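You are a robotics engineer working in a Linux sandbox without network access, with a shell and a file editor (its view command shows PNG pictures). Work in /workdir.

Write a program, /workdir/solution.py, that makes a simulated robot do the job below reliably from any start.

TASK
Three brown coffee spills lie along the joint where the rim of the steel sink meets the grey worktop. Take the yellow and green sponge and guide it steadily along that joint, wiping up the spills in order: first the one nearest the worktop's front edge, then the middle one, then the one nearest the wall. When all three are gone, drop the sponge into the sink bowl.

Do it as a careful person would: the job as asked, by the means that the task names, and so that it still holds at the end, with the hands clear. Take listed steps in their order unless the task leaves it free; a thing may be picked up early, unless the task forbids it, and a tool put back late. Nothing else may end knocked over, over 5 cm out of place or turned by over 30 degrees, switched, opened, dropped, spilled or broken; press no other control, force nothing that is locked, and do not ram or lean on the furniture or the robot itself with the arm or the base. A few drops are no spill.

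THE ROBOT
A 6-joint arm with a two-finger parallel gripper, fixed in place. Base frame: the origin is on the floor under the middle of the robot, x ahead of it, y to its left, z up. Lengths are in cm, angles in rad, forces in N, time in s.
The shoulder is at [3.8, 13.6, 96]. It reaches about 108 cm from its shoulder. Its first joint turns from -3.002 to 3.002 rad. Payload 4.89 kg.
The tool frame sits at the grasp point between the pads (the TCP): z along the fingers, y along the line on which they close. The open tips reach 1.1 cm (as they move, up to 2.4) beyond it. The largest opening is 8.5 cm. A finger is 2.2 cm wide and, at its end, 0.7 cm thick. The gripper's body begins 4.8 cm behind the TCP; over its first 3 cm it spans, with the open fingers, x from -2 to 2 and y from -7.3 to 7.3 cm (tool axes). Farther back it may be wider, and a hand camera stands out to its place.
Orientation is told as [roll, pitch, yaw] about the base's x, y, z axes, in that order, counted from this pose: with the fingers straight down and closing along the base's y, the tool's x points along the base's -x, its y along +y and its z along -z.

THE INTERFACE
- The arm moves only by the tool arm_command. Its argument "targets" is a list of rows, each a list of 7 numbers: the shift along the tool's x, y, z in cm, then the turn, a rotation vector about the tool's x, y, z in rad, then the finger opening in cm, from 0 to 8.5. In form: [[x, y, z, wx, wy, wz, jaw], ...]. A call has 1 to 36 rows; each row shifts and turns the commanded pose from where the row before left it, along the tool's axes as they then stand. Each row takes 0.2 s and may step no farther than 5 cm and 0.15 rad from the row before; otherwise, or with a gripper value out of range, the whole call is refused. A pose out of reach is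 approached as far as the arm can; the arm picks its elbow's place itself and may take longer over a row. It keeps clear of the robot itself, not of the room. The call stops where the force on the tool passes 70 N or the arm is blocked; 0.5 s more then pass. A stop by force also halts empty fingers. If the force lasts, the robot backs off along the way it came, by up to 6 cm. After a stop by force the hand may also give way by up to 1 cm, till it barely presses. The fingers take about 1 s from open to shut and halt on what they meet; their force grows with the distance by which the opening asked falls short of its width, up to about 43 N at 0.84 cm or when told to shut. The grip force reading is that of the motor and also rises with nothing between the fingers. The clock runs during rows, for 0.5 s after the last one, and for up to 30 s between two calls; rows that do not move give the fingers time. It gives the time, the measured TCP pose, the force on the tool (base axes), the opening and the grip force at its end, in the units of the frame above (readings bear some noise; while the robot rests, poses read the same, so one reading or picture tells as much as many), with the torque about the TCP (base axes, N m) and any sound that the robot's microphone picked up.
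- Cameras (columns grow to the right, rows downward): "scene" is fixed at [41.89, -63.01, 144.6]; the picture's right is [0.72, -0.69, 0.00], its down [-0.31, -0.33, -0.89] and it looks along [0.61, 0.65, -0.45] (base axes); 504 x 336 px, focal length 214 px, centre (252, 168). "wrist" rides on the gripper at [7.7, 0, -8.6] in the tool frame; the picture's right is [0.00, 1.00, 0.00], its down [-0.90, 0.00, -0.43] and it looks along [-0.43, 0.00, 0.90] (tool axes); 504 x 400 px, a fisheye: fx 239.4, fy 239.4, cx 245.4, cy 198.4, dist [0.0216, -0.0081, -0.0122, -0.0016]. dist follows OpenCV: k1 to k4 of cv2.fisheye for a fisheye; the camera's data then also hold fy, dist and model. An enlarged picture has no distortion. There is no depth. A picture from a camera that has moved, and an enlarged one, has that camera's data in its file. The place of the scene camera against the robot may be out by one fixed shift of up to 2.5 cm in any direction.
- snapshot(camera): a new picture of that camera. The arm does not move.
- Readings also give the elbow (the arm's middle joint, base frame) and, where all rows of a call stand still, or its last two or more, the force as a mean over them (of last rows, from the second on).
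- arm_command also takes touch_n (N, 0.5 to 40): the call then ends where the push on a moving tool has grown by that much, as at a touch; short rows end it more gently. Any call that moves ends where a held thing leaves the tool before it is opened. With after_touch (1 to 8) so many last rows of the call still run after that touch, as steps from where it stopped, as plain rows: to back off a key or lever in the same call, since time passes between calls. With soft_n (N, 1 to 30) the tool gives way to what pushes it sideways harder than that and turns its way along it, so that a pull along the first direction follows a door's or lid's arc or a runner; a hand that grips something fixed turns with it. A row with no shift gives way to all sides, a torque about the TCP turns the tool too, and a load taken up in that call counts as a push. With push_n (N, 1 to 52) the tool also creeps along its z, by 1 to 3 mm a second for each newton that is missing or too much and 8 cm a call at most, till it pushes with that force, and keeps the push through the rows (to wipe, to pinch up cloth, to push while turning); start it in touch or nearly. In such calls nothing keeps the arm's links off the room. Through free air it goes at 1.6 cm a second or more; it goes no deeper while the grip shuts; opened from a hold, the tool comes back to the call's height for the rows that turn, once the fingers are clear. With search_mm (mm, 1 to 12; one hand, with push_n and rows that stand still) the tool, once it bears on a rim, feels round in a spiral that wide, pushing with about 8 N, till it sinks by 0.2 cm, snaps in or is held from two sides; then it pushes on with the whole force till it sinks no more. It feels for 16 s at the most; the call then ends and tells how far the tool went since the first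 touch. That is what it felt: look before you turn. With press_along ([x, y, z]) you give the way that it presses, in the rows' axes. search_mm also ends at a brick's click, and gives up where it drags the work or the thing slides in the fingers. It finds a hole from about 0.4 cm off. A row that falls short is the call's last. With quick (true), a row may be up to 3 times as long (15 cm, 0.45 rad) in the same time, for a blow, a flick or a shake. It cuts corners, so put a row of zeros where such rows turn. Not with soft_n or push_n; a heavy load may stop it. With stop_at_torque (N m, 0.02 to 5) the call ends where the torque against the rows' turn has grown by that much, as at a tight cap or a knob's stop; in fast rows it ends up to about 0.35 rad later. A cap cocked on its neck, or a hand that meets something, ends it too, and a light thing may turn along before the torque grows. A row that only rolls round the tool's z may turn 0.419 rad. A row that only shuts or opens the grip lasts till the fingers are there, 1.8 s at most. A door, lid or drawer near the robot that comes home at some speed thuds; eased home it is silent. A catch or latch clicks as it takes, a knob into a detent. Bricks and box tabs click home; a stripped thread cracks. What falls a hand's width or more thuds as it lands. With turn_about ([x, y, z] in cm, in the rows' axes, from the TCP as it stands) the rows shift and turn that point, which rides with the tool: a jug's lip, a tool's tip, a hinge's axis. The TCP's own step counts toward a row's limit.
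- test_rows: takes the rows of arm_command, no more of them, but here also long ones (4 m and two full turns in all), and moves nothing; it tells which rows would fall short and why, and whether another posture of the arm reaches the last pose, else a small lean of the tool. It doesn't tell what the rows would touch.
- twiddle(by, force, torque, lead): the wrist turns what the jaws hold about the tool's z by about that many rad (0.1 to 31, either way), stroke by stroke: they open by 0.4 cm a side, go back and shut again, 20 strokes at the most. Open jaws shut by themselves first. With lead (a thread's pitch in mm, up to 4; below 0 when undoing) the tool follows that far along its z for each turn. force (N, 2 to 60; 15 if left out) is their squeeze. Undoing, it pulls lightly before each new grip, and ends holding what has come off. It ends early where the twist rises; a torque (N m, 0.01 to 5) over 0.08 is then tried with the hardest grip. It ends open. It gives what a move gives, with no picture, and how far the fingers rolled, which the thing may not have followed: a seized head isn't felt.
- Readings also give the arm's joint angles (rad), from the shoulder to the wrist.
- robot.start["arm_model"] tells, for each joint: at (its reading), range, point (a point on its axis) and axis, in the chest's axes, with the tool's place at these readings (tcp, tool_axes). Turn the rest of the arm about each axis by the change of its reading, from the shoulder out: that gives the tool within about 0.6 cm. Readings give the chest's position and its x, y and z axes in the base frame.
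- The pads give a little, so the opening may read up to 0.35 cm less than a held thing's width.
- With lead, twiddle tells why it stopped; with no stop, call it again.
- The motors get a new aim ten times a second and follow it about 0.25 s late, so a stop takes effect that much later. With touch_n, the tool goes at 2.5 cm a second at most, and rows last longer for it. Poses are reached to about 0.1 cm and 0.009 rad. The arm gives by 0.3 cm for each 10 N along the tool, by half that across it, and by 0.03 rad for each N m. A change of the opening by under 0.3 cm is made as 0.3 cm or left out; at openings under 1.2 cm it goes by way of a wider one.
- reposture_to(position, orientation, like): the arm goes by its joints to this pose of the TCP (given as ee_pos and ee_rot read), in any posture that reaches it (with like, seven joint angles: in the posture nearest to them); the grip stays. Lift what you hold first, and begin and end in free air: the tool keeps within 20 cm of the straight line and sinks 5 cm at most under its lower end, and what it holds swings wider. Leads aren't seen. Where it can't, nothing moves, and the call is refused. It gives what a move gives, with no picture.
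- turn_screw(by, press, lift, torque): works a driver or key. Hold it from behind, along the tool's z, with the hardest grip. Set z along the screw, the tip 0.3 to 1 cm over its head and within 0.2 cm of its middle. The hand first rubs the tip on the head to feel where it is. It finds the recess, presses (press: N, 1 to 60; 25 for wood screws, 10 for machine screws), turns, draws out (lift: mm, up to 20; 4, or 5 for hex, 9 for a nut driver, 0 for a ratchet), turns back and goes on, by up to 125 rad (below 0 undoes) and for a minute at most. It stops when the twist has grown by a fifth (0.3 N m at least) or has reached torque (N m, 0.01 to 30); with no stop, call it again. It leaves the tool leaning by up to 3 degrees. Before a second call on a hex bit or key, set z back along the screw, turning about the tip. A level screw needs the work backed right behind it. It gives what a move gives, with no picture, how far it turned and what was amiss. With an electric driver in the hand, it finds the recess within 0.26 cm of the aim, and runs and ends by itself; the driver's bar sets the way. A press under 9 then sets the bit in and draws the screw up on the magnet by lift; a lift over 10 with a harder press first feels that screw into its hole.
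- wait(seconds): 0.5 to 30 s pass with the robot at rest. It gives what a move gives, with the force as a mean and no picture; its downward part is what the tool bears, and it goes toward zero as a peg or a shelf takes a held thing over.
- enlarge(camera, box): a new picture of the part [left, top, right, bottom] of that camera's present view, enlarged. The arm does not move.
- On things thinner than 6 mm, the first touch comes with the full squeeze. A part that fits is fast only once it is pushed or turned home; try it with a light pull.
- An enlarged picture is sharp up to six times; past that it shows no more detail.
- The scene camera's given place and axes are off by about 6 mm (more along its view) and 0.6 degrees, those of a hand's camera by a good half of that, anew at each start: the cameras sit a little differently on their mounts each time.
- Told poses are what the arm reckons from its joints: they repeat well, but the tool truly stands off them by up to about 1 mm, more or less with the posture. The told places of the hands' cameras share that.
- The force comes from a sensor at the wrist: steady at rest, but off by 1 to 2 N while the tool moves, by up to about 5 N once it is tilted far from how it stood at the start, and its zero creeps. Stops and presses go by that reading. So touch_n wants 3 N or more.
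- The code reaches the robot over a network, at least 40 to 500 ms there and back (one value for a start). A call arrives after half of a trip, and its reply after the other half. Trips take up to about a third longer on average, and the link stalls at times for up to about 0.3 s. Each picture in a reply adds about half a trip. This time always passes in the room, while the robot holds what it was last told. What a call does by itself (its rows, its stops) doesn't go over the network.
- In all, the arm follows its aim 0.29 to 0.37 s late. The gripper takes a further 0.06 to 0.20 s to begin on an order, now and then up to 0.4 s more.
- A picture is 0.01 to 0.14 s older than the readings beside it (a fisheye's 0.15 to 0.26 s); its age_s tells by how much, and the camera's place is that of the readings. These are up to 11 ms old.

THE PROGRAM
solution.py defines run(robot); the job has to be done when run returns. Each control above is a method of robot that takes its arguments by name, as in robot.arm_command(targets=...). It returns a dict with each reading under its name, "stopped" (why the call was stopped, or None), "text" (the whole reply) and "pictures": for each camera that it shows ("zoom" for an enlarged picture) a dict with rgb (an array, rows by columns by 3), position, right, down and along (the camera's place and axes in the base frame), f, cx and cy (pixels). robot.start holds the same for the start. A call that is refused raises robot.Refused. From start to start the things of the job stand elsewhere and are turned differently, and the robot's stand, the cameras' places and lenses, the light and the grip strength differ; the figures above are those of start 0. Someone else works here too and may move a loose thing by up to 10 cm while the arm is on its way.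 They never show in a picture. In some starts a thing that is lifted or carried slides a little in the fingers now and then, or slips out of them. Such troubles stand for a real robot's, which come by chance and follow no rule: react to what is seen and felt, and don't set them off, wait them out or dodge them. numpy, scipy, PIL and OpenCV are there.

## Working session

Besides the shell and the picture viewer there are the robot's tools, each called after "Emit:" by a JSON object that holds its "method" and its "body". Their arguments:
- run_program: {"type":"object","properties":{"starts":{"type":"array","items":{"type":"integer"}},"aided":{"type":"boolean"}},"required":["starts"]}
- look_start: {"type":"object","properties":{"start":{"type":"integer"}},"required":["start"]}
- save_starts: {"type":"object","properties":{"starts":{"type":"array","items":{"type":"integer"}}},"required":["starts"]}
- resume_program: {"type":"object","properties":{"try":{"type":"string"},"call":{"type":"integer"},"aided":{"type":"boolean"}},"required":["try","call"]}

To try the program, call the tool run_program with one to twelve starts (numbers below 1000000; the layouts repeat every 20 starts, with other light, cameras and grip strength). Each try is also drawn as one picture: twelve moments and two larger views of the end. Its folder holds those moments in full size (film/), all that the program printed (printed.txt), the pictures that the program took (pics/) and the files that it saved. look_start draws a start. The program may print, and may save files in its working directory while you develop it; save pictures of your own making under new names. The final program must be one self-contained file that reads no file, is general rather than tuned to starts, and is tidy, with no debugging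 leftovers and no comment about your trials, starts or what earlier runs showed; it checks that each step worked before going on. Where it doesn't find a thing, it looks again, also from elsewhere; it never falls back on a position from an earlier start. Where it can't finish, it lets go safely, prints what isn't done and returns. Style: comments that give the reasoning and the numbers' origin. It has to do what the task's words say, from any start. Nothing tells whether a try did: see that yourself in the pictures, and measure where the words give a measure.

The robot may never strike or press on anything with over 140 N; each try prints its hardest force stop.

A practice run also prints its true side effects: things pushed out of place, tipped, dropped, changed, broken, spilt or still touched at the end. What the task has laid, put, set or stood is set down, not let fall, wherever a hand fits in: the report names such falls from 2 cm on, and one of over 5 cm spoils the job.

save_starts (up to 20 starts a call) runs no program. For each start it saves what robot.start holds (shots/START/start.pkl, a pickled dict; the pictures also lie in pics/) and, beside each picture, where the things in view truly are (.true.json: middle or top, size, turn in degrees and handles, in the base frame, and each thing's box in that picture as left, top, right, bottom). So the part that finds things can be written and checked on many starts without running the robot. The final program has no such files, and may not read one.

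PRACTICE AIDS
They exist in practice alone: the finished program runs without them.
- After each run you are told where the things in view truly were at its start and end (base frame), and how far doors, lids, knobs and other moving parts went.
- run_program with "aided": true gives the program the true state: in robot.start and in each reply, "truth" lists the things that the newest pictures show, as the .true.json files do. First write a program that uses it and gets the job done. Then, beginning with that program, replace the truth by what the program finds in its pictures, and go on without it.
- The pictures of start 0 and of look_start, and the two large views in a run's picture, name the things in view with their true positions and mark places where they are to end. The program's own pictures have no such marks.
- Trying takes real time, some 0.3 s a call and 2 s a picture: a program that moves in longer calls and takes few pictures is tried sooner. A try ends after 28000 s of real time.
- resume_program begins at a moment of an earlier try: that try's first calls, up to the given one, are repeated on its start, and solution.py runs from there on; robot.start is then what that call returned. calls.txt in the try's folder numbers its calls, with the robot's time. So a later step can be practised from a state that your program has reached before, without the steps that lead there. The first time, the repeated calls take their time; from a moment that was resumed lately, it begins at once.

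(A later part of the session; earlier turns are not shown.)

View /workdir/runs/005_start34/film.png

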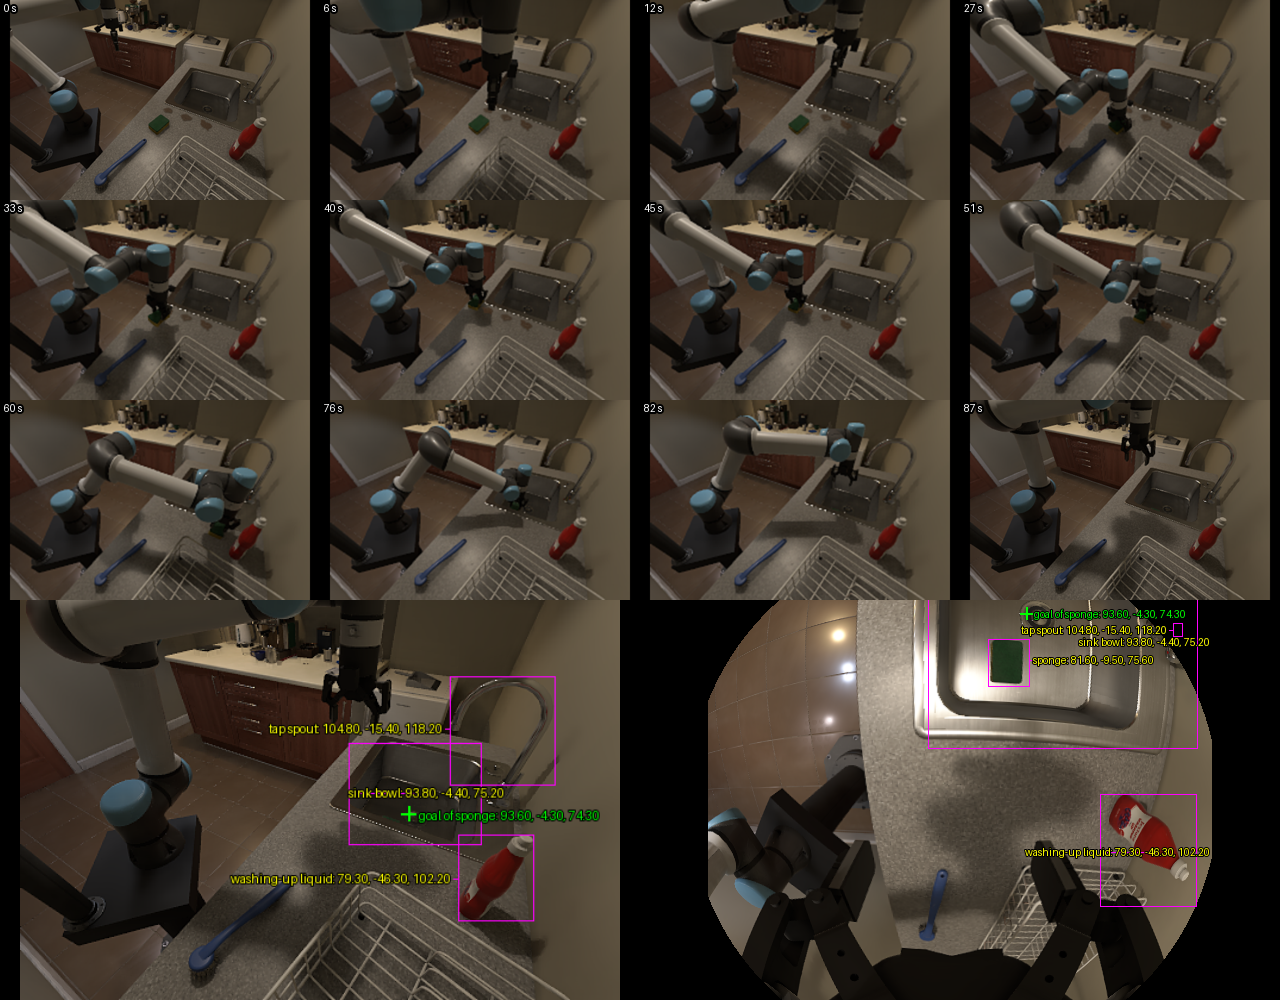

